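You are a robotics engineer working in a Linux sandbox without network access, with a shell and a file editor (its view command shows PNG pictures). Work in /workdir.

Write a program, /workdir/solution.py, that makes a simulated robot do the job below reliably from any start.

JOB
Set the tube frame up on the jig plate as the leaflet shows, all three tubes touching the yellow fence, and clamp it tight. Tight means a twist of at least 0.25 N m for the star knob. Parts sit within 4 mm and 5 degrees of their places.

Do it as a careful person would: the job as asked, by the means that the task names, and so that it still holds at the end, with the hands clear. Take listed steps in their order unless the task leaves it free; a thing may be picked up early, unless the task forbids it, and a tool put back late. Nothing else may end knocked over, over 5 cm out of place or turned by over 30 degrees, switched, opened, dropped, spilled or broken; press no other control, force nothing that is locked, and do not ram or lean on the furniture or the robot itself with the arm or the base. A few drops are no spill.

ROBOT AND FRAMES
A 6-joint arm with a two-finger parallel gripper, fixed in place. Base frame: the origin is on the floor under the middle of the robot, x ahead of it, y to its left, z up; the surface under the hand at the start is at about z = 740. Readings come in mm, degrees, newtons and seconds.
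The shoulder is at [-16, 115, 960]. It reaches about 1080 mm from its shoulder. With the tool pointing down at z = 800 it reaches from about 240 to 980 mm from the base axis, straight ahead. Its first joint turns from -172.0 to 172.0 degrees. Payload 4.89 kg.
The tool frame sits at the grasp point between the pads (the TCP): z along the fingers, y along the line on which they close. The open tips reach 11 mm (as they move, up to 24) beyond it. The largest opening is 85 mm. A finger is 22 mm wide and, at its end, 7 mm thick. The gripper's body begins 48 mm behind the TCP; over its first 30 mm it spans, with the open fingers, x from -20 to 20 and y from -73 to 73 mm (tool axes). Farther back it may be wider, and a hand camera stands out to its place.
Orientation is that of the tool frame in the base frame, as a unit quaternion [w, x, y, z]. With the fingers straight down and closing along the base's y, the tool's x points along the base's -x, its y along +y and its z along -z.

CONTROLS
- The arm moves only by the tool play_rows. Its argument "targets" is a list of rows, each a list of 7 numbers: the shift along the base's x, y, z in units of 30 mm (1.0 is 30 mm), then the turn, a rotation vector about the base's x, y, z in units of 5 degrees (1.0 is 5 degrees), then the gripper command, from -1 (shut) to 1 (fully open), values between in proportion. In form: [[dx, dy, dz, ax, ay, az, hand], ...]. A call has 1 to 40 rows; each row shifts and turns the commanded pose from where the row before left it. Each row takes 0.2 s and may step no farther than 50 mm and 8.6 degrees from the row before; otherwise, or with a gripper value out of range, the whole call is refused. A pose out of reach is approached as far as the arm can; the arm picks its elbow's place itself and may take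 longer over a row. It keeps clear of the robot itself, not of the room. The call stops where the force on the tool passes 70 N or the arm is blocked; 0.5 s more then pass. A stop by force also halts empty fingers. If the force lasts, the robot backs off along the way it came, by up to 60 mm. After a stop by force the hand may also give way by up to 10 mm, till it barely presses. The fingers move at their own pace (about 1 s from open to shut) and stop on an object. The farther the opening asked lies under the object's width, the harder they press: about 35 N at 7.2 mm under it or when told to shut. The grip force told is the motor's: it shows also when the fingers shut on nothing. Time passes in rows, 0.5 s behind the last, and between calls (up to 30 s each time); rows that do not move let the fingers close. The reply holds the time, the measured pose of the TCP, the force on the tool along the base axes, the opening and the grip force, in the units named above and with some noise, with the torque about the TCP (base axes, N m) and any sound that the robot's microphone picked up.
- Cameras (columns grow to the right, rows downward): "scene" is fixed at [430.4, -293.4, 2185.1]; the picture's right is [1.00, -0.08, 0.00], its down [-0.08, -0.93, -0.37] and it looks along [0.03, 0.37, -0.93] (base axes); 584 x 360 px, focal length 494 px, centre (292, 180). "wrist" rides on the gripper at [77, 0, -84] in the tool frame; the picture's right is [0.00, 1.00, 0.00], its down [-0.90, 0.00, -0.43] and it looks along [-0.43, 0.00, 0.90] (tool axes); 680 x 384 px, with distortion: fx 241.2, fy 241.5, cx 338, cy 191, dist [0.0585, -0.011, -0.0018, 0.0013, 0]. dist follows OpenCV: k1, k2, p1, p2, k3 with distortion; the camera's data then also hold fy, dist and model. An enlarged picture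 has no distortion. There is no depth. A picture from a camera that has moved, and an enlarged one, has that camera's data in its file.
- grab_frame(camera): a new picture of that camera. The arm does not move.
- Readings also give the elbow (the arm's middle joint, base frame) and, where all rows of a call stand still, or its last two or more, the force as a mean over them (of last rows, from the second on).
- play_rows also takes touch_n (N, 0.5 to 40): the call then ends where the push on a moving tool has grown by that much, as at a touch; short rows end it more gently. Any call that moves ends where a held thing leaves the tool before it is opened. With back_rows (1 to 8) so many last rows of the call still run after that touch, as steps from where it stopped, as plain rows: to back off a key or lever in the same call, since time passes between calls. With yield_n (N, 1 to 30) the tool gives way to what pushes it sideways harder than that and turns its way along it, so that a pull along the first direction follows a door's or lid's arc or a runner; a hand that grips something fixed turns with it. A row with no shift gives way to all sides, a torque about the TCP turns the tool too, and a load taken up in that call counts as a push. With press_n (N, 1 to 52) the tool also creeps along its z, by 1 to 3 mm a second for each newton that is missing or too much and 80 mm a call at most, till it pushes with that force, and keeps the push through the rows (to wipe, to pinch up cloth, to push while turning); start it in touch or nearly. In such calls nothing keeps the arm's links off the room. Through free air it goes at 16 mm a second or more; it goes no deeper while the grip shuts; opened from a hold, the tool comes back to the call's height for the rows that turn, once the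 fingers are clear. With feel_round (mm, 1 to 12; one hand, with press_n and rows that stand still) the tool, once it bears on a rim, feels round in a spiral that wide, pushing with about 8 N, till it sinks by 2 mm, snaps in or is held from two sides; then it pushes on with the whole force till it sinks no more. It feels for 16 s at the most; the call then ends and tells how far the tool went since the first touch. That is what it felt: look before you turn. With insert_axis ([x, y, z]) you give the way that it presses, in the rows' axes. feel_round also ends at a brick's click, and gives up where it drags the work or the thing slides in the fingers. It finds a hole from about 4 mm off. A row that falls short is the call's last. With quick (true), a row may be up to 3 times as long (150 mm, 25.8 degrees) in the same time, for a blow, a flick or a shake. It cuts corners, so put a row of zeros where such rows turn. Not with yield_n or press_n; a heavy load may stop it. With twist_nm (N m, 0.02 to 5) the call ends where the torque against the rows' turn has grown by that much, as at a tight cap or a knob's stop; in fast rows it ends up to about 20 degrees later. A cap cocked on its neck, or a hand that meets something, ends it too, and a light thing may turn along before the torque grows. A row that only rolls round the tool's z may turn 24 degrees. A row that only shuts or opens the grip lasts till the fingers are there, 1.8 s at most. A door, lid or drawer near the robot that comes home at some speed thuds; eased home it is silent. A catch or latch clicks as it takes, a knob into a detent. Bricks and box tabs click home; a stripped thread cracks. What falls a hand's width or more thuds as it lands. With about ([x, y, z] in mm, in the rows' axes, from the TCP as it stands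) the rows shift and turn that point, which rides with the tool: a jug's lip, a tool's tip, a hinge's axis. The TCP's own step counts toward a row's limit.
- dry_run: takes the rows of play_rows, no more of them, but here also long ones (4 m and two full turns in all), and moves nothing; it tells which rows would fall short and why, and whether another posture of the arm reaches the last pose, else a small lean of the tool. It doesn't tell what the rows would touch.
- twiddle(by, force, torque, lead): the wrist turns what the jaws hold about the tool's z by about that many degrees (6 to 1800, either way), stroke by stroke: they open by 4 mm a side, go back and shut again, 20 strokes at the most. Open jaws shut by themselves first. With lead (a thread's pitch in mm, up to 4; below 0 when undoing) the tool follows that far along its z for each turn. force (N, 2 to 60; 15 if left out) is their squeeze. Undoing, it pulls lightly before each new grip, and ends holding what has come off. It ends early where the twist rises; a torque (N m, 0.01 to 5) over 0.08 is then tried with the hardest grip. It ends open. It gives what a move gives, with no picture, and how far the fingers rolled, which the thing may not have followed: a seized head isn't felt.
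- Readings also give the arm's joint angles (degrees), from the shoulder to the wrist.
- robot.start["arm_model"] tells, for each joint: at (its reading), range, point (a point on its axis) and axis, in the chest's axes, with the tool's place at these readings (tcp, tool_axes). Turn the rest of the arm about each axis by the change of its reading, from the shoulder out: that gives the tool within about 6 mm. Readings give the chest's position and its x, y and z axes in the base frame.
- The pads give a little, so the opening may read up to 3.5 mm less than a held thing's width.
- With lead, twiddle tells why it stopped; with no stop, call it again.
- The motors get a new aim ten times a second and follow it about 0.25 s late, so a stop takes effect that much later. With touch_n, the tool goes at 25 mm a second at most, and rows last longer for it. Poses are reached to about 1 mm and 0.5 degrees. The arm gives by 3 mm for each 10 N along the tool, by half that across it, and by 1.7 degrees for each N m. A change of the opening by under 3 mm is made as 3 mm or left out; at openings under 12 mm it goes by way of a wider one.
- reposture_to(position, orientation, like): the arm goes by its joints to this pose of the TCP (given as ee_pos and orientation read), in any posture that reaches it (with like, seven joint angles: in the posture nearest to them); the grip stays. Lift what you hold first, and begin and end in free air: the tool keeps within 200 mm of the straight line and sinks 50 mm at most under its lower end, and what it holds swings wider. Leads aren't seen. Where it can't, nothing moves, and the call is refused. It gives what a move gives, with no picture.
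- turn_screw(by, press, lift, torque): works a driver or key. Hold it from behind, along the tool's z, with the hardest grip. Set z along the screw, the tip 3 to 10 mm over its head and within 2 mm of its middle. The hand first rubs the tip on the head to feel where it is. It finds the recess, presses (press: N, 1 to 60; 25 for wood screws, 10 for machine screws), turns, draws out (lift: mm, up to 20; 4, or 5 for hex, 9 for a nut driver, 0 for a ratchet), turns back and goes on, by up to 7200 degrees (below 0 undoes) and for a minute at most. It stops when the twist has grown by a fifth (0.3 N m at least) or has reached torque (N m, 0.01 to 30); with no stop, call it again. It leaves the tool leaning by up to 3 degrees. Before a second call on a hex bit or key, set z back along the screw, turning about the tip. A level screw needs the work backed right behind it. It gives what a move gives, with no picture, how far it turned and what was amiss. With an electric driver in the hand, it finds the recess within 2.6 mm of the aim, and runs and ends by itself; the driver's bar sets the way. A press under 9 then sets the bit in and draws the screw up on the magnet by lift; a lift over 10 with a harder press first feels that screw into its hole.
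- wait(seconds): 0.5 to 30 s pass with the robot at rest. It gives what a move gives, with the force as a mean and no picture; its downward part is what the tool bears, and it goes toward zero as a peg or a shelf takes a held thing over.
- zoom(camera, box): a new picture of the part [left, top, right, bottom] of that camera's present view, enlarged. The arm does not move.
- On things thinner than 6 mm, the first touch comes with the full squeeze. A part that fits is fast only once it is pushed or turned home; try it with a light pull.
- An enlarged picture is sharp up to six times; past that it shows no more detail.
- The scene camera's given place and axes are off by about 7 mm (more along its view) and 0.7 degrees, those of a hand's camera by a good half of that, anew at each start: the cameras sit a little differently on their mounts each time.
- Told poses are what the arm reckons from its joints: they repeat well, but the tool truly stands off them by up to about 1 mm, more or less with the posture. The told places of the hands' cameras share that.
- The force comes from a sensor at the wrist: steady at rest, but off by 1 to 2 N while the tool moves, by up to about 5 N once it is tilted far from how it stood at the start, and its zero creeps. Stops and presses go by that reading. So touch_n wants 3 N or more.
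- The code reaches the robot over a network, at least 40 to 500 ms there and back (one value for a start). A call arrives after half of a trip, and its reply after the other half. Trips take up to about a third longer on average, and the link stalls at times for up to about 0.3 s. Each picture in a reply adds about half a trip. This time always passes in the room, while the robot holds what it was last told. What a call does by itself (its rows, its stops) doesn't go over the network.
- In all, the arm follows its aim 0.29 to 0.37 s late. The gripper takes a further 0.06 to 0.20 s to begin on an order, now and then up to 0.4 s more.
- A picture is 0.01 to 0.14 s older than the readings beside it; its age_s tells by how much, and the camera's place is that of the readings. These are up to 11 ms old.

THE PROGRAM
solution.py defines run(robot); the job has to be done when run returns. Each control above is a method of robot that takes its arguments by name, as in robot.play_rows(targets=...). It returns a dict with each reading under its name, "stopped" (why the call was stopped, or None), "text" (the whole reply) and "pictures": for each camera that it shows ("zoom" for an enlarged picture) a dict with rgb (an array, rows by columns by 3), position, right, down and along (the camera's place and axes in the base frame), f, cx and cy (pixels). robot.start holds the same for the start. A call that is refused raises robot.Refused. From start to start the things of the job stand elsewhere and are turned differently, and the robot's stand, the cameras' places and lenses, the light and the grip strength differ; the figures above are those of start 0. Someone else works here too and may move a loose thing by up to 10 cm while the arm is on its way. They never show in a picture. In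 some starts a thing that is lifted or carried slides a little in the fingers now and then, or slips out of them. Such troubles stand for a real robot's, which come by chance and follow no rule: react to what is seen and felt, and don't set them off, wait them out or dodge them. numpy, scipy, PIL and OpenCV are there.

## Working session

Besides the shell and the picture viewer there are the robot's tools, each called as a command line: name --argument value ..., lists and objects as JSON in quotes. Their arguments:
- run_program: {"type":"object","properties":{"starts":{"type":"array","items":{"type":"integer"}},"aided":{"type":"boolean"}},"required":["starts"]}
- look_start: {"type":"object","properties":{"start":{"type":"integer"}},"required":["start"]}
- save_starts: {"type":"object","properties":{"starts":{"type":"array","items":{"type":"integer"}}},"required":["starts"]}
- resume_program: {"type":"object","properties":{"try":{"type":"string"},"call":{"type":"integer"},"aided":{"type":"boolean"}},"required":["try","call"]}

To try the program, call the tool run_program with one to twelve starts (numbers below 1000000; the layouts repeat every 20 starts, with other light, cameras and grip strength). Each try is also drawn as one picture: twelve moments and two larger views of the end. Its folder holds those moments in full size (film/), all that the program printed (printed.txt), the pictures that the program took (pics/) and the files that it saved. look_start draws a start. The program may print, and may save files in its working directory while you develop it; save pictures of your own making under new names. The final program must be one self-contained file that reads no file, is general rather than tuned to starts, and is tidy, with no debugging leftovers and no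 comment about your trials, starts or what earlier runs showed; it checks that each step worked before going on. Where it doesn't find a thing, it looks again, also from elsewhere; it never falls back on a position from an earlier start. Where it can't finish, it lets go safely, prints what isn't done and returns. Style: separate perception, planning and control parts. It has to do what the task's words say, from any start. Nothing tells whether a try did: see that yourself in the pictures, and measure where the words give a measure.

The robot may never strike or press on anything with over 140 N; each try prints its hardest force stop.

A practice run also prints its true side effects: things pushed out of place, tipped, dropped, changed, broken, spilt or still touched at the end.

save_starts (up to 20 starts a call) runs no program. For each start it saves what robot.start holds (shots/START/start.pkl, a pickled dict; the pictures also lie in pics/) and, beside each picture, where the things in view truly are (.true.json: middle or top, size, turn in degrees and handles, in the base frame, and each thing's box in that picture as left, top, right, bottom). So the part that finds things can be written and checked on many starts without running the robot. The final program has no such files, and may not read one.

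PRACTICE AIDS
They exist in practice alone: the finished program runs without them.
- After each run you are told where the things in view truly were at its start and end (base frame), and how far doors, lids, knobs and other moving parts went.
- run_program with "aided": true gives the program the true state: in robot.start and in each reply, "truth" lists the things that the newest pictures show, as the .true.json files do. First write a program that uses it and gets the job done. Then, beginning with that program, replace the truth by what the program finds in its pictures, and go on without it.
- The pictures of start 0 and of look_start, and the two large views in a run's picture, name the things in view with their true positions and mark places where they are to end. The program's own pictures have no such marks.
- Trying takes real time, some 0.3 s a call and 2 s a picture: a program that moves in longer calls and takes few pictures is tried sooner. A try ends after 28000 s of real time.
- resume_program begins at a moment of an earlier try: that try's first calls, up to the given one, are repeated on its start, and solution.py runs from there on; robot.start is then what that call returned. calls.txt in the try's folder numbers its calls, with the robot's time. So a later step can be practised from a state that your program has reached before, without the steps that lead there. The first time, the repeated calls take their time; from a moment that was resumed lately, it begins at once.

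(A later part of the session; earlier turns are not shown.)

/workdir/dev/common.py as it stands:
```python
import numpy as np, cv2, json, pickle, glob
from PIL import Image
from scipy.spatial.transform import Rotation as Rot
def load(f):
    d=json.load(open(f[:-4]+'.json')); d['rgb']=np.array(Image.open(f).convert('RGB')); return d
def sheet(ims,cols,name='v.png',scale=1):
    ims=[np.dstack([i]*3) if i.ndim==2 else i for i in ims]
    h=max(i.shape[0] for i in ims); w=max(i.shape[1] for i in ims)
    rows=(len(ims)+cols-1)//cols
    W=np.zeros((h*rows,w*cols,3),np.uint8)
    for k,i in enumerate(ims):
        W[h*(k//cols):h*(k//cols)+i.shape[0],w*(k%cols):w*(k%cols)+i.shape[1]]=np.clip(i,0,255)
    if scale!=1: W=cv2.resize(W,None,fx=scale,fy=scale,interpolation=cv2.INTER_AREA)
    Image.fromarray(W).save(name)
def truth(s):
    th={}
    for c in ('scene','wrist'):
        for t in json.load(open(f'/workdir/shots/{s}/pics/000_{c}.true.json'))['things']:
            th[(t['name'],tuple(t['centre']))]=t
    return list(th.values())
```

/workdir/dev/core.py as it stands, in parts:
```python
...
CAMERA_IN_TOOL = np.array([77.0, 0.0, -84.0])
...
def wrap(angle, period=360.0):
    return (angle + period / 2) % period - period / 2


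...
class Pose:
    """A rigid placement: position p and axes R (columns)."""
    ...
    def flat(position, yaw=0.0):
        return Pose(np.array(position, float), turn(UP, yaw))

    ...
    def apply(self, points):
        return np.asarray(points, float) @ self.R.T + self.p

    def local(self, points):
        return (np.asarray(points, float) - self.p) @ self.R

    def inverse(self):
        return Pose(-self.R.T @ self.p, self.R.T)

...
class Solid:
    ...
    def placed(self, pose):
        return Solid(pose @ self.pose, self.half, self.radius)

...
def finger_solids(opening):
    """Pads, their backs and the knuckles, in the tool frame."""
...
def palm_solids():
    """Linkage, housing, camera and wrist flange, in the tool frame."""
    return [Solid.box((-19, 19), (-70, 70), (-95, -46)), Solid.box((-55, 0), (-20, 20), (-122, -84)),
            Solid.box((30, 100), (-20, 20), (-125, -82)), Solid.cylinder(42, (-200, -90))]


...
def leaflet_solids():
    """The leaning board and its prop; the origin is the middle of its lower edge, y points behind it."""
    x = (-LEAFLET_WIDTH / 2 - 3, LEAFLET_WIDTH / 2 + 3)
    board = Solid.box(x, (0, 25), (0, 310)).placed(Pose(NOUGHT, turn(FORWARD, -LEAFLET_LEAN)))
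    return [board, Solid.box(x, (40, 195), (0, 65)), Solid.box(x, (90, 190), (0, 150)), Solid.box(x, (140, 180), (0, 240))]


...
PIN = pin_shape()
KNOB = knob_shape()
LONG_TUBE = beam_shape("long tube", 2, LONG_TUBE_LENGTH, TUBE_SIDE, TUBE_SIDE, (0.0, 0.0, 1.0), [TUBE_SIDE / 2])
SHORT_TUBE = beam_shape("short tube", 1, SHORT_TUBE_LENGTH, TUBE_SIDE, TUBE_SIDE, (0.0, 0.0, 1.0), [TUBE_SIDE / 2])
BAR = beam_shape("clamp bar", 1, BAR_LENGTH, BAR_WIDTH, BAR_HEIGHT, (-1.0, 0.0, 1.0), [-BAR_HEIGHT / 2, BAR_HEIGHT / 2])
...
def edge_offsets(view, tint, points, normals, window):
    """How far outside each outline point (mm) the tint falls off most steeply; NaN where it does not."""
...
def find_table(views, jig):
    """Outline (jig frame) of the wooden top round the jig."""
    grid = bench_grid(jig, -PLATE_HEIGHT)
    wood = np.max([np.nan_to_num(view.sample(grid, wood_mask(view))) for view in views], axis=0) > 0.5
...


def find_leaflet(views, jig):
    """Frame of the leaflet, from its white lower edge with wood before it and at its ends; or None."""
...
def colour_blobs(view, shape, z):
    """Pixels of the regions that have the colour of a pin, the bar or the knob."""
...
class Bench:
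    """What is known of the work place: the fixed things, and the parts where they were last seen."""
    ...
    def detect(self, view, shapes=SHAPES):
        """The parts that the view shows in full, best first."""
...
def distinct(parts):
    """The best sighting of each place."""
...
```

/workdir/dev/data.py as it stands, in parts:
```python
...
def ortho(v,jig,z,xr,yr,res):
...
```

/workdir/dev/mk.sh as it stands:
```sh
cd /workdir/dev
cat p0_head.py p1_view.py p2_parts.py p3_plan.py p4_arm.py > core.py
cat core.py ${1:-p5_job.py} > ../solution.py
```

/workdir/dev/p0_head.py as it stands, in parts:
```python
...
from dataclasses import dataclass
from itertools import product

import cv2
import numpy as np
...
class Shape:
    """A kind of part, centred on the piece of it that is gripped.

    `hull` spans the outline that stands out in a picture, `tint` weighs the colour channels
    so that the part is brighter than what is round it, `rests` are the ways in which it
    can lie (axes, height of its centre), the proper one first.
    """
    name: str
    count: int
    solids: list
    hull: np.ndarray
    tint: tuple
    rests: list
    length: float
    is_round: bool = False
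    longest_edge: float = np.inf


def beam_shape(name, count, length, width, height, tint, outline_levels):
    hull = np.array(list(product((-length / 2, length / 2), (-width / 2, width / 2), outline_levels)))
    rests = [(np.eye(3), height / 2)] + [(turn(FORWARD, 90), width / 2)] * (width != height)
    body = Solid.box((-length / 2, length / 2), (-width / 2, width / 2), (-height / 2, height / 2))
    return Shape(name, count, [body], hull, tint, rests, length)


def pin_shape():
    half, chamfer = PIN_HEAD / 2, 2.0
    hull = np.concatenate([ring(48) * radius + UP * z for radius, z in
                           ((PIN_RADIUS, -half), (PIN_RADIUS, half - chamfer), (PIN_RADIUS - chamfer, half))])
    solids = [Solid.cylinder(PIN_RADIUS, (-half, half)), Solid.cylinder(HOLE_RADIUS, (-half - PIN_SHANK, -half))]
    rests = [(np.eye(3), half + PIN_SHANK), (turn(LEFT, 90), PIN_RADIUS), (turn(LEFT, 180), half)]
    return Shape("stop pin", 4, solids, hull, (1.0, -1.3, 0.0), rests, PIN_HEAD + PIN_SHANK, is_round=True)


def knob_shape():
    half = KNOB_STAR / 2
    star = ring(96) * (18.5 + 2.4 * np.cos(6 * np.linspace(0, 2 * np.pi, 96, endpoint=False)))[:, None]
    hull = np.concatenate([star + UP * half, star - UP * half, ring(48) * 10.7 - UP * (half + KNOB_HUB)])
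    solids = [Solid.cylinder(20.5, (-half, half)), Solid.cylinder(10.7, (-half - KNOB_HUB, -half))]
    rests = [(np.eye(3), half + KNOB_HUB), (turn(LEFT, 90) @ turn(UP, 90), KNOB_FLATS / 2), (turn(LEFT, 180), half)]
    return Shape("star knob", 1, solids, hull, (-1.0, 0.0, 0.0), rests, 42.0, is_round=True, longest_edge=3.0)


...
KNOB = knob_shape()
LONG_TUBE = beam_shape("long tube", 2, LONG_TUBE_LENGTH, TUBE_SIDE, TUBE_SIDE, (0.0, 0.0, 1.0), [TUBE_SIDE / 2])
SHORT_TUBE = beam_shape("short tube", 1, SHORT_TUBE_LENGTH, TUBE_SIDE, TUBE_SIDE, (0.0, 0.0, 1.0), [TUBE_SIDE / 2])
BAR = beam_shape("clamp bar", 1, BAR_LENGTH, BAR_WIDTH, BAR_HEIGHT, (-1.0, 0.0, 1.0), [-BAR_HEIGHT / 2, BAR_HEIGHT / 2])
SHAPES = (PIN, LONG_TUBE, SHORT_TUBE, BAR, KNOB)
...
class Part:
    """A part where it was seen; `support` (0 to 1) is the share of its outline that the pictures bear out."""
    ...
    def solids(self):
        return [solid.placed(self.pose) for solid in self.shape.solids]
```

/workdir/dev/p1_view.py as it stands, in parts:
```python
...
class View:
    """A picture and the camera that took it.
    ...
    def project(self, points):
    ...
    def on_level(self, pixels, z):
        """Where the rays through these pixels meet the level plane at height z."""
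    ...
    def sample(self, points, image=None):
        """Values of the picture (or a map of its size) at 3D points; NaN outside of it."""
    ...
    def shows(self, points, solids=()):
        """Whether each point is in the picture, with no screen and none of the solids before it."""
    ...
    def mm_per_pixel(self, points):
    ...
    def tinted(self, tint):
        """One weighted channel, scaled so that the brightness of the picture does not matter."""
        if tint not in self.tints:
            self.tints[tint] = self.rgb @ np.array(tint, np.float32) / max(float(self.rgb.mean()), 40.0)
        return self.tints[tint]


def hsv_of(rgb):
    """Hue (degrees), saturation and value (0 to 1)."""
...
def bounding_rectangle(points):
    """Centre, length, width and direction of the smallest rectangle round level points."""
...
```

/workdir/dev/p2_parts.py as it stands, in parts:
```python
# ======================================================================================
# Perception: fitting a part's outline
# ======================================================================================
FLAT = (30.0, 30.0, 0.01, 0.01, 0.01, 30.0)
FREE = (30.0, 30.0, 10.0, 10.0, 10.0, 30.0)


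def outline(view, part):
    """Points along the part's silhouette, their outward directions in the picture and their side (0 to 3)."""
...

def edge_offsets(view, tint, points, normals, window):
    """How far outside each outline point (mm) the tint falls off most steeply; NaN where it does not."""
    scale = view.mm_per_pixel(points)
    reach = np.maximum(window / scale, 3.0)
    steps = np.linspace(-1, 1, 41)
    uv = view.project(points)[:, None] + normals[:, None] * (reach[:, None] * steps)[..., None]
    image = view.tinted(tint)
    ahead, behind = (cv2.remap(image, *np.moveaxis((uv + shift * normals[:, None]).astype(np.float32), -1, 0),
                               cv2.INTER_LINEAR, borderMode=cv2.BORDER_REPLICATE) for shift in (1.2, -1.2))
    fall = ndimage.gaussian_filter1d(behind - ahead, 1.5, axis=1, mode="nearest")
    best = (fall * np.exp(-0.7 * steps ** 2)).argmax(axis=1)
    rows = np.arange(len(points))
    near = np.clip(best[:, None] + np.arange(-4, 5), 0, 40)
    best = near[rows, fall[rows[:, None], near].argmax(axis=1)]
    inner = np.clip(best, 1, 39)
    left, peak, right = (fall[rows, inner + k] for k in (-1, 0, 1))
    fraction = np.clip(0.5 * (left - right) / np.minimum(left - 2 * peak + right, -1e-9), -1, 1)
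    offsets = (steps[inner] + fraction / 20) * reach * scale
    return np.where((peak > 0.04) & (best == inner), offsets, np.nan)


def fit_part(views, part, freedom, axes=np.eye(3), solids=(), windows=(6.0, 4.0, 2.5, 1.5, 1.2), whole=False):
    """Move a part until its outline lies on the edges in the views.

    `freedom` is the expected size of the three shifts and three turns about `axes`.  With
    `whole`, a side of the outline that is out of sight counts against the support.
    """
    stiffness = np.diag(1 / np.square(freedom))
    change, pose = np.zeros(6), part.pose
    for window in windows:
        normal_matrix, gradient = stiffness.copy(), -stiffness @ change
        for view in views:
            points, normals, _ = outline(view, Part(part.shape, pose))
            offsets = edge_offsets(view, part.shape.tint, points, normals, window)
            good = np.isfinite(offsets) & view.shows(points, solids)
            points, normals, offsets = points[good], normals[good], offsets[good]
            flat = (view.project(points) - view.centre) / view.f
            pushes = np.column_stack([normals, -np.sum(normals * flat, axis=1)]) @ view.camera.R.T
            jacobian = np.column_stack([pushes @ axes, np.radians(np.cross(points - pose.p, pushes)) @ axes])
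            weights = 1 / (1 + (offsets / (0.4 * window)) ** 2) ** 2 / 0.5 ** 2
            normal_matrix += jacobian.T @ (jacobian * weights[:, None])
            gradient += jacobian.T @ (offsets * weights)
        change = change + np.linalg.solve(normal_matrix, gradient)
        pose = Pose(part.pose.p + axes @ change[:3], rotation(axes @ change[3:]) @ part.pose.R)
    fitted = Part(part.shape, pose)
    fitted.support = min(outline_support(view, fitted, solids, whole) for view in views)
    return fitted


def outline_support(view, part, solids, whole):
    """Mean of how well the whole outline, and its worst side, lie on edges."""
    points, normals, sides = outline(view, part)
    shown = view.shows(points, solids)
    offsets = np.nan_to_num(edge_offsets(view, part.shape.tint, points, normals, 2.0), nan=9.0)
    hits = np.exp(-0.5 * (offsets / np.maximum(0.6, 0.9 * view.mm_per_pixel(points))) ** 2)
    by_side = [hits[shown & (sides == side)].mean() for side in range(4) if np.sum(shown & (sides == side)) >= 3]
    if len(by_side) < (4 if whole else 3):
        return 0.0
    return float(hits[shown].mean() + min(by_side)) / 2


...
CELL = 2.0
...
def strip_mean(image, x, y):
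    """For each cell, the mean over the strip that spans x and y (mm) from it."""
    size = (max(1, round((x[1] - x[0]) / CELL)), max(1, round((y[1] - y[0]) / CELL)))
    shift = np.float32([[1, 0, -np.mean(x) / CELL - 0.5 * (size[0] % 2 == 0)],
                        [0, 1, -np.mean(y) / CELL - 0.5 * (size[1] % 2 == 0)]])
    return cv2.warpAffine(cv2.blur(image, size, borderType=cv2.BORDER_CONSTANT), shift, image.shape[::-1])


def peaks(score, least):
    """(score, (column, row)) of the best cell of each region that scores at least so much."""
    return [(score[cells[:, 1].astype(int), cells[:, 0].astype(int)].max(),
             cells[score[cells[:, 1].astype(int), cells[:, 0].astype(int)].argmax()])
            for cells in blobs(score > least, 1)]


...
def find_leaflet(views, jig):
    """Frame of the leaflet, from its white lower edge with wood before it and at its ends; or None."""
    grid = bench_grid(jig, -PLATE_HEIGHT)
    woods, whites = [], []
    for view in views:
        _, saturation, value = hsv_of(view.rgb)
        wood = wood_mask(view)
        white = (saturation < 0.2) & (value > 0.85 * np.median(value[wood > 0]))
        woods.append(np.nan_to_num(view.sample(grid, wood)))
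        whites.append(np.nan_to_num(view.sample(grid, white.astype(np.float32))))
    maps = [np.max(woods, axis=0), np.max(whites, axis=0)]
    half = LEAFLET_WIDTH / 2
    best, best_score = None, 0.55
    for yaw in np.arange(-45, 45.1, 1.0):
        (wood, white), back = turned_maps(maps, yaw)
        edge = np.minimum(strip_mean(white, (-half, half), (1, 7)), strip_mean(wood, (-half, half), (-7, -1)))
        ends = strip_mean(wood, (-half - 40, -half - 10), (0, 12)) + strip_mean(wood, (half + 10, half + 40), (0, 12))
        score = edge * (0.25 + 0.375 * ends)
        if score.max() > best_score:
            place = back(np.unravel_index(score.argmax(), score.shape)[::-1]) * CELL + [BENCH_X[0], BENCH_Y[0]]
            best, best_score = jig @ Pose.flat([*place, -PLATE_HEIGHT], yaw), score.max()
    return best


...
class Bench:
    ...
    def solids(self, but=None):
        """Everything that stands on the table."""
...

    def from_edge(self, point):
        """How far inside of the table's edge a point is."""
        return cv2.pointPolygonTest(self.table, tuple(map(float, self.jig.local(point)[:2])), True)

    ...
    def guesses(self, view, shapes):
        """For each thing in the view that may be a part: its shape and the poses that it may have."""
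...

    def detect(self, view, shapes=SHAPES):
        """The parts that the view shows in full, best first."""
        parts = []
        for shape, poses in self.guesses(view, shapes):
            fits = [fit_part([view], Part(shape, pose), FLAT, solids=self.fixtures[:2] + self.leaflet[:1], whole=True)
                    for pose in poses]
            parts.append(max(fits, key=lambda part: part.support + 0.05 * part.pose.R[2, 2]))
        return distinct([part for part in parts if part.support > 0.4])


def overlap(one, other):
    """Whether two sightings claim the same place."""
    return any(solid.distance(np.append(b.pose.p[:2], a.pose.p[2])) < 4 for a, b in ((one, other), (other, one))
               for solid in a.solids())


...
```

```bash
cd /workdir/dev && export OMP_NUM_THREADS=1 OPENBLAS_NUM_THREADS=1 && cat >> data.py <<'E'
def survey2(s):
    d=glob.glob(f'/workdir/runs/01[23]_start{s}')[0]; fs=sorted(glob.glob(d+'/pics/*zoom.png'))
    c=pickle.load(open(d+'/cal2.pkl','rb'))
    return Pose.flat(c['p'],c['yaw']),[prep(View(load(f),c['mount'])) for f in fs]
NAMES={'stop pin':PIN,'long square tube':LONG_TUBE,'short square tube':SHORT_TUBE,'clamp bar':BAR,'star knob':KNOB}
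def tool_of(v):
    c=np.array([[0,1,0],[-.9018,0,-.4322],[-.4322,0,.9018]]).T
    return v.told@Pose(CAMERA_IN_TOOL,c).inverse()
def prep(v,w=85):
    T=tool_of(v); v.screens=[s.placed(T) for s in finger_solids(w)+palm_solids()[:1]]; return v
E
cat > t8.py <<'E'
from data import *
import time,sys
for s in map(int,sys.argv[1:]):
    jig,vs=survey2(s)
    b=Bench(jig); t=time.time(); b.table=find_table(vs,jig); L=find_leaflet(vs,jig); t1=time.time()-t
    if L is not None: b.leaflet=[x.placed(L) for x in leaflet_solids()]
    t=time.time(); ps=distinct([p for v in vs[7:] for p in b.detect(v)]); t2=time.time()-t
    out=[]
    T=[t for t in truth(s%20) if t['name'] in NAMES]
    tl=[t for t in truth(s%20) if t['name']=='leaflet'][0]
    lf=Pose.flat(tl['centre'],tl['yaw']); e0=lf.apply([0,-tl['size'][1]/2,0])
    for p in ps:
        c=[t for t in T if NAMES[t['name']] is p.shape]; e=99
        if c: t=min(c,key=lambda t:np.linalg.norm(t['centre'][:2]-p.pose.p[:2])); e=np.linalg.norm(t['centre'][:2]-p.pose.p[:2])
        out.append(f"{p.shape.name[:2] if p.shape is not PIN else 'p'}{e:.0f}/{p.support*100:.0f}"+('' if p.pose.R[2,2]>.9 else f'(R{p.pose.R[2,2]:.0f})')+(f'FALSE{jig.local(p.pose.p).round()}' if e>15 else ''))
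        if e<15: T.remove(t)
    print(s,None if L is None else (L.local(e0)[:2].round().tolist(),round(wrap(L.yaw-tl['yaw']))),f'{t2:.0f}s',' '.join(out),*[('MISS',t['name'][:6],jig.local(t['centre'])[:2].round().tolist()) for t in T],flush=True)
E
(python3 t8.py 20 21 22 23 24 25 27 28 29 > o1.txt 2>&1 &) ; python3 t8.py 30 31 32 33 34 35 36 37 38 39 > o2.txt 2>&1; sleep 5; cat o1.txt o2.txt
```

```text
20 ([0.0, -3.0], 0) 20s sh1/99 lo1/98 lo1/96 p13/96(R-1) p13/95(R-0) p8/95(R-1) cl1/91 p1/90 st0/89
Traceback (most recent call last):
  File "/workdir/dev/t8.py", line 10, in <module>
    tl=[t for t in truth(s%20) if t['name']=='leaflet'][0]
       ~~~~~~~~~~~~~~~~~~~~~~~~~~~~~~~~~~~~~~~~~~~~~~~~^^^
IndexError: list index out of range
```

```bash
cd /workdir/dev && export OMP_NUM_THREADS=1 OPENBLAS_NUM_THREADS=1 && cat > t9.py <<'E'
from data import *
ims=[]
for s in (25,27,28,32):
    jig,vs=survey2(s)
    for t in truth(s%20):
        if t['name']=='stop pin' and t['tilt']>30:
            print(s,t)
            c=np.array(t['centre'],float); row=[]
            for v in sorted(vs,key=lambda v:v.mm_per_pixel(c)+100*(not v.shows(c[None],[])[0]))[:6]:
                u=v.project(c); r=35/v.mm_per_pixel(c)
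                M=np.float32([[110/r,0,110-u[0]*110/r],[0,110/r,110-u[1]*110/r]])
                ims.append(cv2.warpAffine(v.rgb,M,(220,220),flags=cv2.INTER_CUBIC))
sheet(ims,6,'/workdir/v.png')
E
python3 t9.py
```

```text
25 {'name': 'stop pin', 'centre': [784.0, 177.0, 752.0], 'size': [25.0, 25.0, 38.0], 'yaw': -134.0, 'tilt': 90, 'foot_top_z': [738.0, 767.0]}
27 {'name': 'stop pin', 'centre': [747.0, 354.0, 752.0], 'size': [25.0, 25.0, 38.0], 'yaw': -134.0, 'tilt': 90, 'foot_top_z': [738.0, 767.0], 'box': [525, 229, 555, 250]}
28 {'name': 'stop pin', 'centre': [699.0, 324.0, 753.0], 'size': [25.0, 25.0, 38.0], 'yaw': 28.0, 'tilt': 90, 'foot_top_z': [735.0, 770.0], 'box': [481, 189, 512, 209]}
32 {'name': 'stop pin', 'centre': [630.0, 65.0, 752.0], 'size': [25.0, 25.0, 38.0], 'yaw': 117.0, 'tilt': 90, 'foot_top_z': [738.0, 767.0], 'box': [132, 243, 155, 262]}
```

View /workdir/v.png

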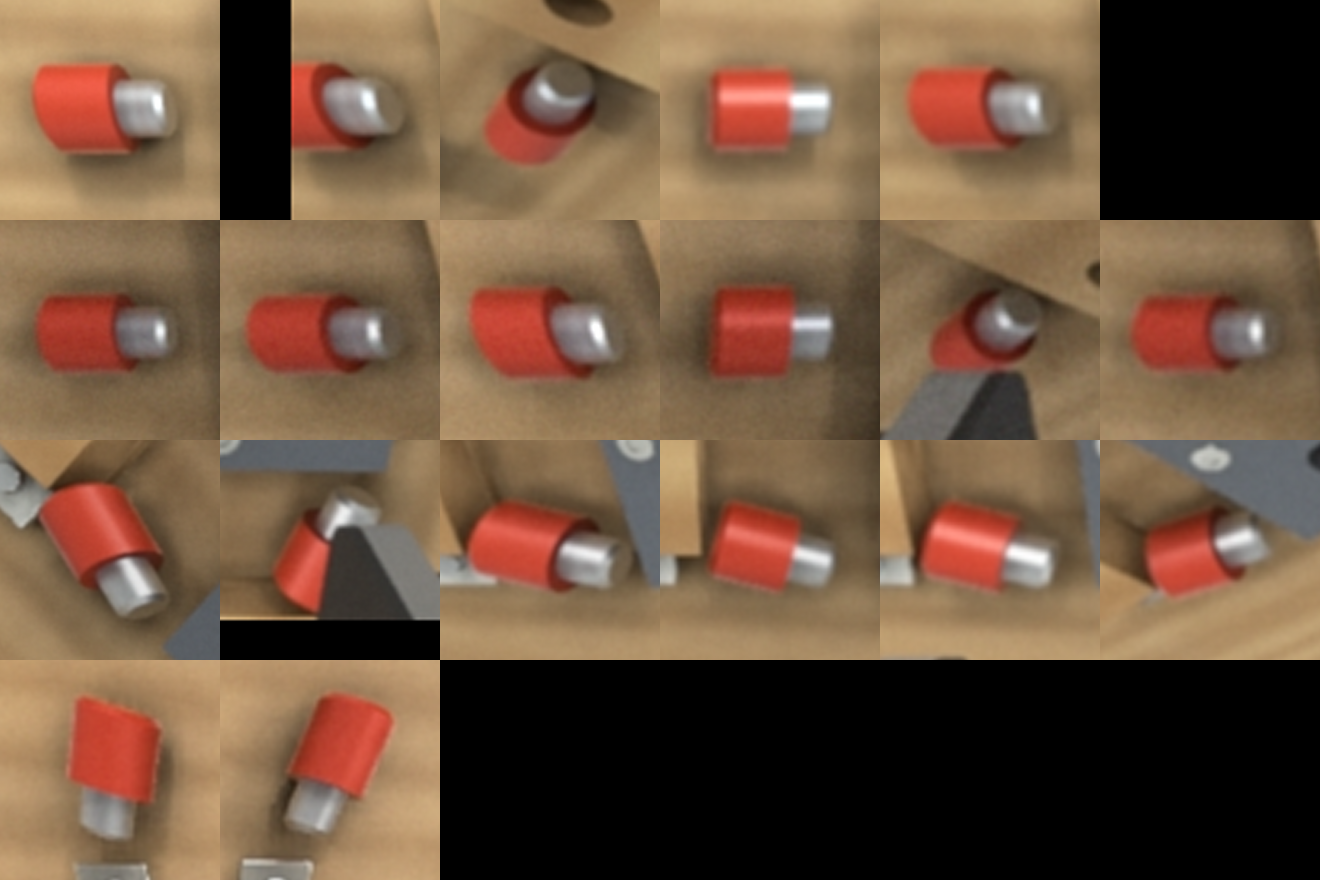

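```bash
cd /workdir/dev && export OMP_NUM_THREADS=1 OPENBLAS_NUM_THREADS=1 && python3 - <<'E'
s=open('p2_parts.py').read()
# fit: own shank as occluder, support from the two best views
s=s.replace('''            good = np.isfinite(offsets) & view.shows(points, solids)
''','''            good = np.isfinite(offsets) & view.shows(points, solids + Part(part.shape, pose).blinds())
''')
s=s.replace('''def fit_part(views, part, freedom, axes=np.eye(3), solids=(), windows=(6.0, 4.0, 2.5, 1.5, 1.2), whole=False):
    """Move a part until its outline lies on the edges in the views.

    `freedom` is the expected size of the three shifts and three turns about `axes`.  With
    `whole`, a side of the outline that is out of sight counts against the support.
    """
''','''def fit_part(views, part, freedom, solids, axes=np.eye(3), windows=(6.0, 4.0, 2.5, 1.5, 1.2)):
    """Move a part until its outline lies on the edges in the views.

    `freedom` is the expected size of the three shifts and three turns about `axes`; `solids`
    may hide some of the outline.
    """
''')
s=s.replace('''    fitted = Part(part.shape, pose)
    fitted.support = min(outline_support(view, fitted, solids, whole) for view in views)
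    return fitted
''','''    fitted = Part(part.shape, pose)
    fitted.support = min(outline_support(view, fitted, solids, least_sides=3) for view in views)
    return fitted
''')
s=s.replace('def outline_support(view, part, solids, whole):','def outline_support(view, part, solids, least_sides):')
s=s.replace('''    shown = view.shows(points, solids)
''','''    shown = view.shows(points, solids + part.blinds())
''')
s=s.replace("if len(by_side) < (4 if whole else 3):","if len(by_side) < least_sides:")
s=s.replace('''# ======================================================================================
# Perception: finding things on the bench''','''def shank_evidence(view, pin):
    """How much more of bare steel shows where a pin's shank should be than at its other end."""
    spots = np.array([[x, y, -z] for x, y in ((0, 0), (3, 0), (-3, 0), (0, 3), (0, -3)) for z in (17, 20, 23)])
    _, saturation, value = hsv_of(view.sample(pin.pose.apply([spots, -spots])))
    shank, other_end = np.mean((saturation < 0.27) * value, axis=1)
    return float(shank - other_end)


# ======================================================================================
# Perception: finding things on the bench''',1)
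s=s.replace('''        score = edge * (0.25 + 0.375 * ends)
''','''        board = 1 - strip_mean(wood, (60 - half, half - 60), (30, 90))
        score = edge * (0.25 + 0.375 * ends) * np.minimum(board / 0.7, 1)
''')
old=s[s.index('    def detect(self'):s.index('def overlap')]
new='''    def identify(self, view, views, shape, poses):
        """Of the poses that a thing in one view may have, the one that all the views bear out best."""
        hiding = self.hiding()
        fits = [fit_part([view], Part(shape, pose), FLAT, hiding) for pose in poses]
        best = max(part.support for part in fits)
        if best < 0.35:
            return None
        witnesses = [other for other in views if other.shows(poses[0].p[None], hiding)[0]] or [view]
        witnesses = sorted(witnesses, key=lambda other: other.mm_per_pixel(poses[0].p))[:4]
        scored = []
        for part in fits:
            if part.support > 0.6 * best:
                part = fit_part(witnesses, part, FLAT, hiding, windows=(3.0, 2.0, 1.5))
                supports = sorted(outline_support(other, part, hiding, least_sides=4) for other in witnesses)
                part.support = supports[-1]
                score = np.mean(supports[-3:]) + 0.03 * part.pose.R[2, 2]
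                if shape is PIN:
                    score += 0.2 * np.mean([shank_evidence(other, part) for other in witnesses])
                scored.append((score, part))
        return max(scored, key=lambda entry: entry[0])[1]

    def detect(self, views, shapes=SHAPES):
        """The parts that the views show in full, best first."""
        parts = []
        for view in views:
            for shape, poses in self.guesses(view, shapes):
                if not any(part.shape is shape and part.support > 0.8
                           and np.linalg.norm(part.pose.p - poses[0].p) < 22 for part in parts):
                    parts += filter(None, [self.identify(view, views, shape, poses)])
        return distinct([part for part in parts if part.support > LEAST_SUPPORT])


'''
s=s.replace(old,new)
s=s.replace('''    def from_edge(self''','''    def hiding(self):
        """The fixed things that may stand between the camera and a part."""
        plate, fence, _, _, rack, _ = self.fixtures
        return [plate, fence, rack] + self.leaflet[:1]

    def from_edge(self''')
s=s.replace("FREE = (30.0, 30.0, 10.0, 10.0, 10.0, 30.0)\n","FREE = (30.0, 30.0, 10.0, 10.0, 10.0, 30.0)\nLEAST_SUPPORT = 0.55\n")
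open('p2_parts.py','w').write(s)
s=open('p0_head.py').read()
s=s.replace('''        return [solid.placed(self.pose) for solid in self.shape.solids]
''','''        return [solid.placed(self.pose) for solid in self.shape.solids]

    def blinds(self):
        """The pieces of the part that may hide some of its own outline."""
        return self.solids()[1:] if self.shape is PIN else []
''')
open('p0_head.py','w').write(s)
s=open('t8.py').read()
s=s.replace("distinct([p for v in vs[7:] for p in b.detect(v)])","b.detect(vs[7:])")
s=s.replace("tl=[t for t in truth(s%20) if t['name']=='leaflet'][0]","tl=([t for t in truth(s%20) if t['name']=='leaflet']+[dict(centre=[0,0,0],yaw=0,size=[0,0,0])])[0]")
open('t8.py','w').write(s)
E
sh mk.sh job4.py
(python3 t8.py 20 21 22 23 24 25 27 28 29 > o1.txt 2>&1 &) ; python3 t8.py 30 31 32 33 34 35 36 37 38 39 > o2.txt 2>&1; sleep 5; cat o1.txt o2.txt
```

```text
20 ([0.0, -3.0], 0) 21s lo1/96 sh1/95 lo1/94 p1/91 p1/91 p1/91 cl1/91 p0/91 st0/89
21 ([-86.0, -1019.0], -49) 21s lo1/97 lo1/96 p2/96(R-1) sh1/94 p0/91 p1/89 st0/88 cl0/84 p11/79(R-0)
22 ([-201.0, -769.0], -38) 23s lo1/95 lo0/93 cl2/93 sh1/91 p1/87 p1/83 st1/81 p1/75 p1/75
23 ([-209.0, -827.0], -38) 21s cl2/99 lo2/97 sh2/94 lo2/93 p2/91 p2/88 p1/85 st1/84 p1/68
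24 ([-273.0, -890.0], -39) 20s lo1/96 st0/95 lo1/93 cl0/92 p0/90 sh1/90 p1/88 p1/87 p0/85
25 ([4.0, -986.0], -50) 20s p3/97(R-1) lo1/97 sh1/95 st2/95(R-1) lo1/95 cl1/86 p1/86 p0/82 p7/67(R-0)
27 ([74.0, -1024.0], -46) 22s sh0/98 cl1/96 p0/95 p0/89 lo1/85 p0/84 lo0/83 p6/71(R-0) st1/71
28 ([-84.0, -854.0], -46) 21s lo1/99 cl1/97 st5/95(R-1) lo0/95 sh0/94 p1/87 p1/86 p1/82 p5/65(R-0)
29 ([-23.0, -918.0], -46) 21s cl2/99 sh2/95 lo1/89 p1/88 p1/88 p1/87 p1/87 lo1/85 st1/84
30 ([-154.0, -931.0], -37) 21s lo1/97 lo1/96 p4/92(R-1) cl1/92 p1/89 p1/88 st1/88 sh1/86 p2/83
31 ([-6.0, -2.0], 0) 22s cl2/98 lo1/97 p2/93 lo1/92 p1/90 sh2/89 p1/88 p1/88 st2/84
32 ([-104.0, -891.0], -44) 22s sh1/97 cl1/97 lo1/92 p1/90 p2/88 st2/86 lo1/84 p1/82 p6/64(R-0)
33 ([-0.0, -3.0], 0) 22s p1/97(R-1) sh1/96 lo1/96 cl1/95 p0/95 p0/91 p0/88 st1/80 lo0/62
34 ([-162.0, -969.0], -41) 20s cl1/97 lo1/96 sh1/95 lo1/93 p1/90 p1/85 p2/82 p1/81 ('MISS', 'star k', [139.0, -20.0])
35 ([133.0, -824.0], -51) 19s st5/96(R-1) sh1/95 p2/89 lo1/88 p2/86 cl2/84 p2/84 p2/81 lo2/70
36 ([-28.0, -1023.0], -50) 20s lo1/97 lo0/96 cl1/93 p0/92 p0/91 p0/91 p0/89 st0/88 sh1/87
37 ([-86.0, -863.0], -48) 20s lo0/98 cl1/95 sh1/91 lo0/88 p1/88 p0/83 p1/83 p1/81 st1/81
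38 ([30.0, -788.0], -61) 22s cl1/97 sh0/97 lo0/94 st1/90 lo0/90 p0/88 p1/87 p1/86 p1/83
39 ([-78.0, -802.0], -54) 16s lo1/95 lo1/94 sh1/94 p1/93 st2/92(R-1) cl1/87 p1/81 p2/81 p1/74
```

```bash
cd /workdir/dev && export OMP_NUM_THREADS=1 OPENBLAS_NUM_THREADS=1 && cat > t9.py <<'E'
from data import *
for s in range(20):
    print(s,[(t['name'][:6],t['tilt'],t['foot_top_z']) for t in truth(s) if t['name'] in NAMES and (t['tilt']>0 or t['foot_top_z'][0]!=740)])
ims=[]
for s,name in ((25,'star knob'),(28,'star knob'),(35,'star knob'),(39,'star knob'),(34,'star knob'),(21,'stop pin')):
    jig,vs=survey2(s)
    for t in truth(s%20):
        if t['name']==name:
            c=np.array(t['centre'],float); row=[]
            n=4 if name!='stop pin' else 3
            for v in sorted(vs[7:],key=lambda v:v.mm_per_pixel(c)+100*(not v.shows(c[None],[])[0]))[:n]:
                u=v.project(c); r=35/v.mm_per_pixel(c)
                M=np.float32([[80/r,0,80-u[0]*80/r],[0,80/r,80-u[1]*80/r]])
                ims.append(cv2.warpAffine(v.rgb,M,(160,160),flags=cv2.INTER_CUBIC))
sheet(ims,8,'/workdir/v.png')
E
python3 t9.py
```

```text
0 []
1 [('stop p', 8, [744.0, 787.0])]
2 []
3 []
4 []
5 [('stop p', 90, [738.0, 767.0])]
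6 []
7 [('stop p', 90, [738.0, 767.0])]
8 [('stop p', 90, [735.0, 770.0])]
9 []
10 []
11 []
12 [('stop p', 90, [738.0, 767.0])]
13 []
14 []
15 []
16 []
17 []
18 []
19 []
```

View /workdir/v.png

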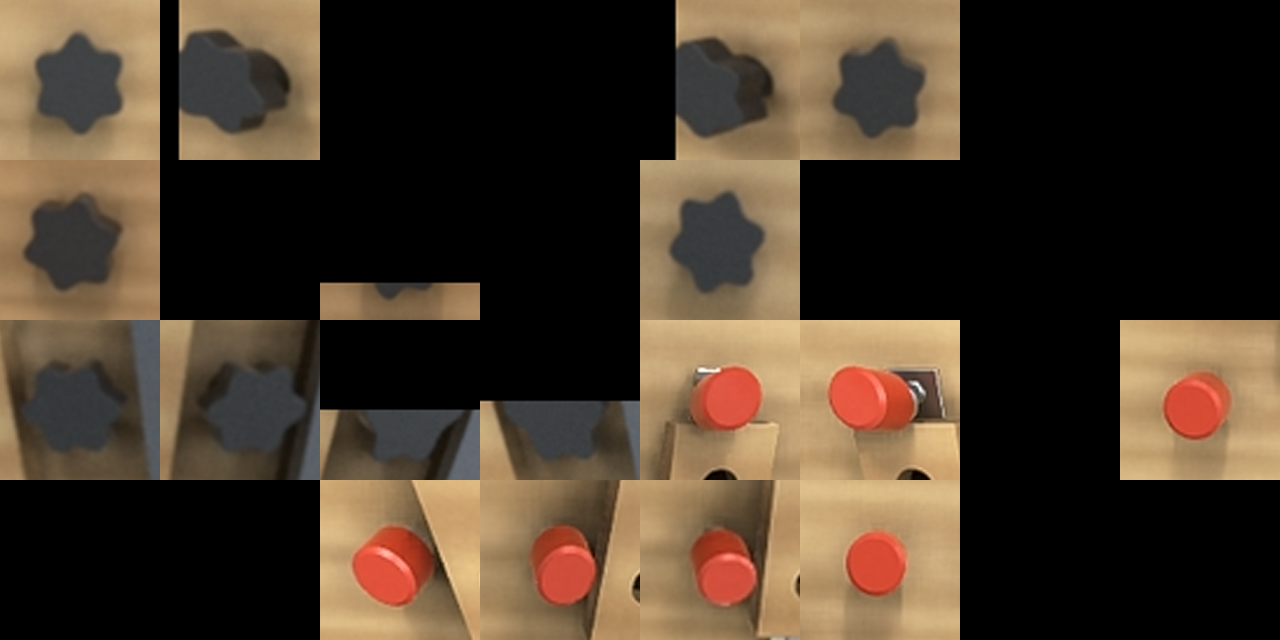

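```bash
cd /workdir/dev && export OMP_NUM_THREADS=1 OPENBLAS_NUM_THREADS=1 && cat > t9.py <<'E'
from data import *
res={}
for s in (20,22,23,24,29,31,34,36,37):
    jig,vs=survey2(s); b=Bench(jig)
    for t in truth(s%20):
        if t['name'] in ('stop pin','star knob') and t['tilt']==0:
            sh=NAMES[t['name']]; c=np.array([*t['centre'][:2],b.table_z+sh.rests[0][1]])
            W=[v for v in vs if v.shows(c+np.array([[25,0,0],[-25,0,0],[0,25,0],[0,-25,0]]),b.hiding()).all()]
            if len(W)<3: continue
            p=fit_part(W,Part(sh,Pose.flat(c,t['yaw'])),(30,30,10,.01,.01,30),b.hiding())
            o=[]
            for v in W:
                pts,n,_=outline(v,p); off=edge_offsets(v,sh.tint,pts,n,2.0); o.append((v.mm_per_pixel(c),np.nanmedian(off)))
            res.setdefault(sh.name,[]).extend(o)
            print(s,sh.name,len(W),round(p.pose.p[2]-c[2],1),round(wrap(p.pose.yaw-t['yaw'],60)) if sh is KNOB else '',np.round(np.median([x[1] for x in o]),2),end=' | ')
for k,o in res.items():
    o=np.array(o); print('\n',k,np.polyfit(o[:,0],o[:,1],1),o.mean(0))
jig,vs=survey2(34); b=Bench(jig)
for v in vs[7:]:
    print([(jig.local(np.append(bounding_rectangle(v.on_level(px,755))[0],0))[:2].round(),np.round(bounding_rectangle(v.on_level(px,755))[1:3])) for px in colour_blobs(v,KNOB,740)])
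E
python3 t9.py
```

```text
20 stop pin 11 -0.4  -0.28 | 20 stop pin 5 -0.5  -0.23 | 22 stop pin 4 -0.4  -0.34 | 22 stop pin 4 -0.2  -0.51 | 22 star knob 7 0.2 -4 -0.36 | 23 stop pin 4 0.5  -0.21 | 23 stop pin 8 -0.1  -0.36 | 23 stop pin 10 0.2  -0.36 | 23 star knob 5 0.4 0 -0.16 | 24 stop pin 5 0.2  -0.21 | 24 stop pin 5 -0.1  -0.27 | 24 stop pin 10 0.3  -0.37 | 29 stop pin 12 -0.3  -0.34 | 29 stop pin 5 -0.5  -0.27 | 29 stop pin 6 -0.3  -0.26 | 31 stop pin 3 0.2  -0.25 | 31 stop pin 5 0.4  -0.26 | 34 stop pin 4 0.0  -0.43 | 34 stop pin 8 -0.6  -0.51 | 34 stop pin 5 -0.3  -0.34 | 34 star knob 6 -0.1 -4 -0.55 | 36 stop pin 8 -0.1  -0.33 | 36 stop pin 6 -0.1  -0.26 | 36 stop pin 12 -0.2  -0.27 | 36 star knob 4 -0.2 1 -0.27 | 37 stop pin 3 -0.5  -0.34 | 37 stop pin 5 -0.1  -0.46 | 37 stop pin 12 -0.0  -0.36 | 37 star knob 4 -0.4 -2 -0.48 | 
 stop pin [-0.26443205 -0.05994223] [ 1.02385183 -0.33068147]

 star knob [-0.52471244  0.12627813] [ 0.95119357 -0.37282497]
[(array([675., -67.]), array([54., 33.])), (array([132., -15.]), array([46., 44.])), (array([ 95., 108.]), array([55., 32.])), (array([554., 178.]), array([94., 58.])), (array([117., 181.]), array([60., 47.]))]
[(array([15.,  2.]), array([16., 15.])), (array([ 14., 300.]), array([69., 34.])), (array([-134.,  303.]), array([49., 22.])), (array([-35., 322.]), array([30., 27.])), (array([873., 398.]), array([73., 67.])), (array([-154.,  398.]), array([47., 19.])), (array([152., 480.]), array([53., 35.])), (array([655., 644.]), array([163.,  73.])), (array([  4., 649.]), array([168.,  74.])), (array([753., 692.]), array([76., 32.])), (array([-99., 699.]), array([66., 31.]))]
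[(array([-291.,   39.]), array([113.,  18.])), (array([-205.,   30.]), array([64., 10.])), (array([-348.,  111.]), array([30., 12.])), (array([ 54., 307.]), array([48., 37.])), (array([-89., 301.]), array([36., 28.])), (array([ 16., 321.]), array([30., 24.])), (array([-57., 397.]), array([40., 24.])), (array([336., 643.]), array([163.,  73.])), (array([-300.,  661.]), array([175.,  68.])), (array([436., 686.]), array([72., 33.]))]
[(array([-148., -119.]), array([31., 16.])), (array([-290.,   -4.]), array([197.,  19.])), (array([142., -16.]), array([43., 43.])), (array([232., 176.]), array([94., 57.])), (array([-203.,  184.]), array([51., 48.]))]
[(array([-142., -117.]), array([41., 16.])), (array([-574.,   31.]), array([127.,  66.])), (array([-741.,   22.]), array([78., 53.])), (array([-556.,  177.]), array([59., 49.])), (array([-143.,  178.]), array([52., 52.]))]
[(array([-565.,   62.]), array([128.,  52.])), (array([-714.,   73.]), array([41., 18.])), (array([ 82., 309.]), array([93., 50.])), (array([-40., 300.]), array([52., 25.])), (array([175., 313.]), array([60., 11.])), (array([ 48., 395.]), array([47., 22.])), (array([-51., 615.]), array([255.,  96.])), (array([-666.,  652.]), array([164.,  74.])), (array([ 83., 689.]), array([76., 32.])), (array([-764.,  704.]), array([77., 33.]))]
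```

```bash
cd /workdir/dev && export OMP_NUM_THREADS=1 OPENBLAS_NUM_THREADS=1 && cat > t9.py <<'E'
from data import *
import core, cProfile, pstats
jig,vs=survey2(34); b=Bench(jig); b.table=find_table(vs,jig); L=find_leaflet(vs,jig); b.leaflet=[x.placed(L) for x in leaflet_solids()]
pr=cProfile.Profile(); pr.enable(); ps=b.detect(vs[7:]); pr.disable(); pstats.Stats(pr).sort_stats('cumtime').print_stats(12)
t=[t for t in truth(14) if t['name']=='star knob'][0]
c=np.array([*t['centre'][:2],b.table_z+23.5]); ims=[]
for v in vs:
    if v.shows(c[None],b.hiding())[0]:
        p=fit_part([v],Part(KNOB,Pose.flat(c,t['yaw'])),FLAT,b.hiding()); print(round(p.support,2),round(outline_support(v,p,b.hiding(),4),2),(p.pose.p-c).round(1),round(wrap(p.pose.yaw-t['yaw'],60)))
        u=v.project(c); r=35/v.mm_per_pixel(c); M=np.float32([[130/r,0,130-u[0]*130/r],[0,130/r,130-u[1]*130/r]])
        im=cv2.warpAffine(v.rgb*1.5,M,(260,260),flags=cv2.INTER_CUBIC)
        pts,n,_=outline(v,p); off=edge_offsets(v,KNOB.tint,pts,n,2.0)
        for q,o in zip(v.project(pts),off): cv2.circle(im,tuple((M@[*q,1]).astype(int).tolist()),1,(0,255,0) if abs(o)<1 else (255,0,0),-1)
        ims.append(im)
sheet(ims,5,'/workdir/v.png')
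E
python3 t9.py | cut -c1-150 | tail -32
```

```text
         1719202 function calls (1716080 primitive calls) in 20.108 seconds

   Ordered by: cumulative time
   List reduced from 256 to 12 due to restriction <12>

   ncalls  tottime  percall  cumtime  percall filename:lineno(function)
        1    0.002    0.002   20.109   20.109 /workdir/dev/core.py:769(detect)
        6    0.009    0.002   15.288    2.548 /workdir/dev/core.py:730(guesses)
       12    0.432    0.036   14.658    1.222 /workdir/dev/core.py:637(tube_guesses)
    12960    0.125    0.000   10.953    0.001 /workdir/dev/core.py:584(strip_mean)
    14400    8.159    0.001    8.159    0.001 {warpAffine}
       90    0.003    0.000    4.816    0.054 /workdir/dev/core.py:748(identify)
      347    0.122    0.000    4.560    0.013 /workdir/dev/core.py:512(fit_part)
    12960    3.296    0.000    3.296    0.000 {blur}
     2735    0.110    0.000    3.130    0.001 /workdir/dev/core.py:312(shows)
     2735    0.024    0.000    2.896    0.001 /workdir/dev/core.py:151(clearance)
    36159    2.289    0.000    2.809    0.000 /workdir/dev/core.py:134(distance)
     1440    0.038    0.000    1.425    0.001 /workdir/dev/core.py:592(peaks)


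0.5 0.5 [ 0.1  0.2 -0. ] 4
0.39 0.39 [ 1.5  1.  -0. ] 0
0.44 0.44 [-0.   0.2 -0. ] -1
0.46 0.46 [ 1.2 -0.  -0. ] 5
0.55 0.0 [-0.3 -0.3 -0. ] -3
0.29 0.29 [-0.9  1.5 -0. ] 4
0.5 0.5 [-0.1  0.2 -0. ] -7
```

View /workdir/v.png

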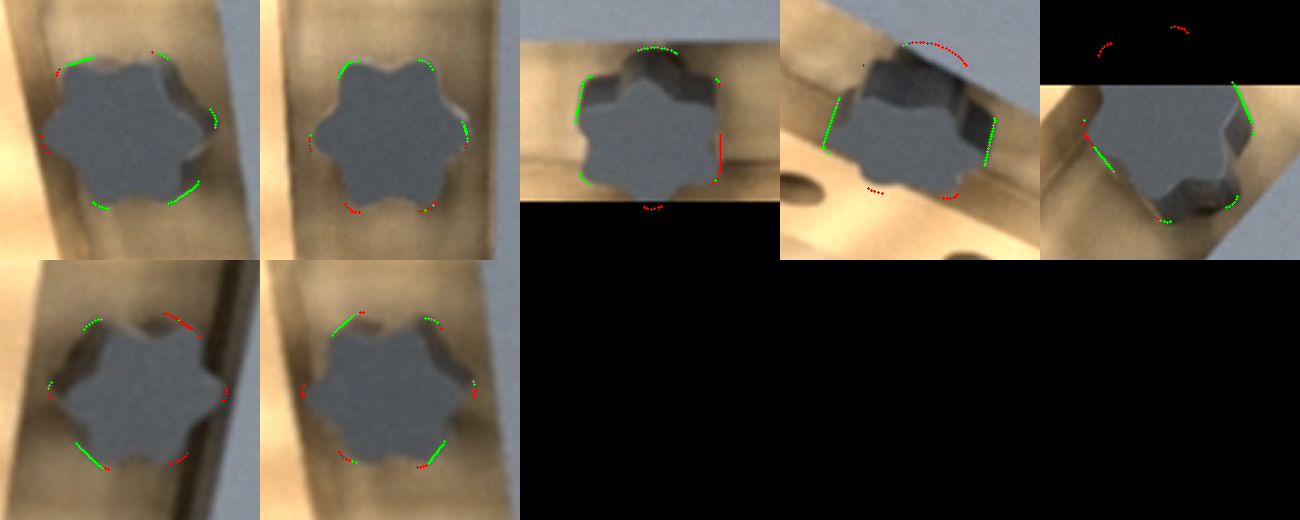

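```bash
cd /workdir/dev && export OMP_NUM_THREADS=1 OPENBLAS_NUM_THREADS=1 && python3 - <<'E'
s=open('p2_parts.py').read()
old=s[s.index("    shift = np.float32([[1, 0, -np.mean(x)"):s.index("def peaks")]
s=s.replace(old,'''    shift = [-round(span[0] / CELL + 0.01) - cells // 2 for span, cells in zip((x, y), size)]
    return np.roll(cv2.blur(image, size, borderType=cv2.BORDER_CONSTANT), shift, axis=(1, 0))


''')
s=s.replace("score = np.mean(supports[-3:]) + 0.03 * part.pose.R[2, 2]","score = np.mean(supports[-3:]) + (0.04 if len(witnesses) > 1 else 0.15) * part.pose.R[2, 2]")
s=s.replace("def edge_offsets(view, tint, points","def edge_offsets(view, shape, points").replace("view.tinted(tint)","view.tinted(shape.tint)").replace("edge_offsets(view, part.shape.tint,","edge_offsets(view, part.shape,")
s=s.replace("offsets = (steps[inner] + fraction / 20) * reach * scale","offsets = ((steps[inner] + fraction / 20) * reach + shape.shrinkage) * scale")
open('p2_parts.py','w').write(s)
s=open('p1_view.py').read()
s=s.replace('''        """One weighted channel, scaled so that the brightness of the picture does not matter."""''','''        """A tint's map, scaled so that the brightness of the picture does not matter."""''')
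s=s.replace("self.tints[tint] = self.rgb @ np.array(tint, np.float32) / max","self.tints[tint] = tint(*cv2.split(self.rgb)) / max")
open('p1_view.py','w').write(s)
s=open('p0_head.py').read()
s=s.replace('''    `hull` spans the outline that stands out in a picture, `tint` weighs the colour channels
    so that the part is brighter than what is round it, `rests` are the ways in which it
    can lie (axes, height of its centre), the proper one first.
''','''    `hull` spans the outline that stands out in a picture.  `tint` combines the colour channels
    so that the part is brighter than what is round it; blur makes it look smaller there by
    `shrinkage` pixels.  `rests` are the ways in which it can lie (axes, height of its centre),
    the proper one first.
''')
s=s.replace("    tint: tuple\n","    tint: Callable\n    shrinkage: float\n").replace("from itertools import product\n","from itertools import product\nfrom typing import Callable\n")
s=s.replace('''def beam_shape(name, count, length, width, height, tint, outline_levels):''','''def redness(red, green, _blue):
    return red - 1.3 * green


def blueness(red, _green, blue):
    return blue - red


def steeliness(_red, _green, blue):
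    return blue


def blackness(red, green, blue):
    return -green - 1.5 * np.abs(red - 0.9 * blue)


def beam_shape(name, count, length, width, height, tint, shrinkage, outline_levels):''')
s=s.replace("[body], hull, tint, rests, length)","[body], hull, tint, shrinkage, rests, length)")
s=s.replace("(1.0, -1.3, 0.0), rests","redness, 0.3, rests").replace("(-1.0, 0.0, 0.0), rests","blackness, 0.4, rests")
s=s.replace("(0.0, 0.0, 1.0), [TUBE","steeliness, 0.0, [TUBE").replace("(-1.0, 0.0, 1.0), [-BAR","blueness, 0.0, [-BAR")
open('p0_head.py','w').write(s)
E
sh mk.sh job4.py
cat > t10.py <<'E'
from data import *
res={}
for s in (20,22,23,24,29,31,34,36,37,38):
    jig,vs=survey2(s); b=Bench(jig)
    for t in truth(s%20):
        if t['name'] in NAMES and t['tilt']==0:
            sh=NAMES[t['name']]; c=np.array([*t['centre'][:2],b.table_z+sh.rests[0][1]])
            W=[v for v in vs if v.shows(c+np.array([[25,0,0],[-25,0,0],[0,25,0],[0,-25,0]]),b.hiding()).all()]
            if len(W)<3: continue
            p=fit_part(W,Part(sh,Pose.flat(c,t['yaw']+(90 if sh is BAR else 0))),(30,30,10,.01,.01,30),b.hiding())
            for v in W:
                pts,n,_=outline(v,p); off=edge_offsets(v,sh,pts,n,2.0)[v.shows(pts,b.hiding())]; res.setdefault(sh.name,[]).append((v.mm_per_pixel(c),np.nanmedian(off),p.pose.p[2]-c[2],outline_support(v,p,b.hiding(),3)))
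for k,o in res.items():
    o=np.array(o); o=o[np.isfinite(o).all(1)]; print(k,len(o),np.polyfit(o[:,0],o[:,1],1).round(2),np.median(o,0).round(2),np.percentile(o[:,3],[5,25]).round(2))
E
python3 t10.py > o1.txt 2>&1 & python3 t8.py 34 21 25 28 33 35; wait; cat o1.txt
```

```text
34 ([-164.0, -969.0], -41) 11s p1/98 p1/97 cl1/97 lo1/96 p1/95 sh1/95 lo1/93 p1/92 st1/69
21 ([-86.0, -1019.0], -49) 12s p1/97 lo1/97 lo1/96 st0/96 p1/96 p0/96 sh1/94 cl0/84 p2/72
25 ([4.0, -986.0], -50) 11s lo1/97 p1/96 p1/96 sh1/95 lo1/95 p0/94 cl1/86 st0/83 p7/78(R-0)
28 ([-86.0, -854.0], -46) 12s lo1/99 cl1/97 p1/96 p1/96 p1/95 lo0/95 sh0/94 st2/94 p7/81(R0)
33 ([-2.0, -3.0], 0) 13s p0/98 p0/98 p0/96 sh1/96 st1/96 lo1/96 cl1/95 p0/95 lo0/62
35 ([131.0, -824.0], -51) 11s p2/98 p2/96 p2/95 sh1/95 p2/95 st2/94 lo1/88 cl2/84 lo2/70
stop pin 173 [ 0.01 -0.05] [ 1.05 -0.04  0.11  0.93] [0.66 0.85]
long tube 77 [ 0.48 -0.48] [ 1.08  0.   -0.    0.93] [0.6  0.85]
short tube 27 [ 0.17 -0.07] [ 1.22  0.16 -0.39  0.93] [0.68 0.82]
clamp bar 37 [-0.16  0.06] [ 1.14 -0.14  0.21  0.92] [0.64 0.8 ]
star knob 26 [-0.18  0.08] [ 0.97 -0.08 -0.14  0.86] [0.55 0.73]
```

```bash
cd /workdir/dev && export OMP_NUM_THREADS=1 OPENBLAS_NUM_THREADS=1 && cat > t11.py <<'E'
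from data import *
import sys
ims=[]
for s in map(int,sys.argv[2:]):
    jig,vs=survey2(s); b=Bench(jig); b.table=find_table(vs,jig); L=find_leaflet(vs,jig); b.leaflet=[x.placed(L) for x in leaflet_solids()]
    b.loose=b.detect(vs[7:])
    pickle.dump(b,open(f'bench{s%20}.pkl','wb'))
    o=np.nanmedian([ortho(v,jig,-24,(-660,620),(-300,420),4) for v in vs[7:]],axis=0); o=np.nan_to_num(o).astype(np.uint8).copy()
    px=lambda p:(int((p[0]+660)/4),int((420-p[1])/4))
    cv2.line(o,px(jig.local(L.apply([-210,0,0]))),px(jig.local(L.apply([210,0,0]))),(255,0,255),1)
    cv2.polylines(o,[np.array([px(p[0]) for p in b.table])],True,(0,255,0))
    cv2.putText(o,f'{s%20}: {len(b.loose)}',(3,14),0,.5,(255,255,0)); ims.append(o)
pickle.dump(ims,open(sys.argv[1],'wb'))
E
python3 t11.py a.pkl 20 21 22 23 24 25 27 28 29 2>/dev/null & python3 t11.py b.pkl 30 31 32 33 34 35 36 37 38 39 2>/dev/null; wait; python3 -c "
from common import *
sheet(pickle.load(open('a.pkl','rb'))+pickle.load(open('b.pkl','rb')),4,'/workdir/v.png')"
```

```text
(no output)
```

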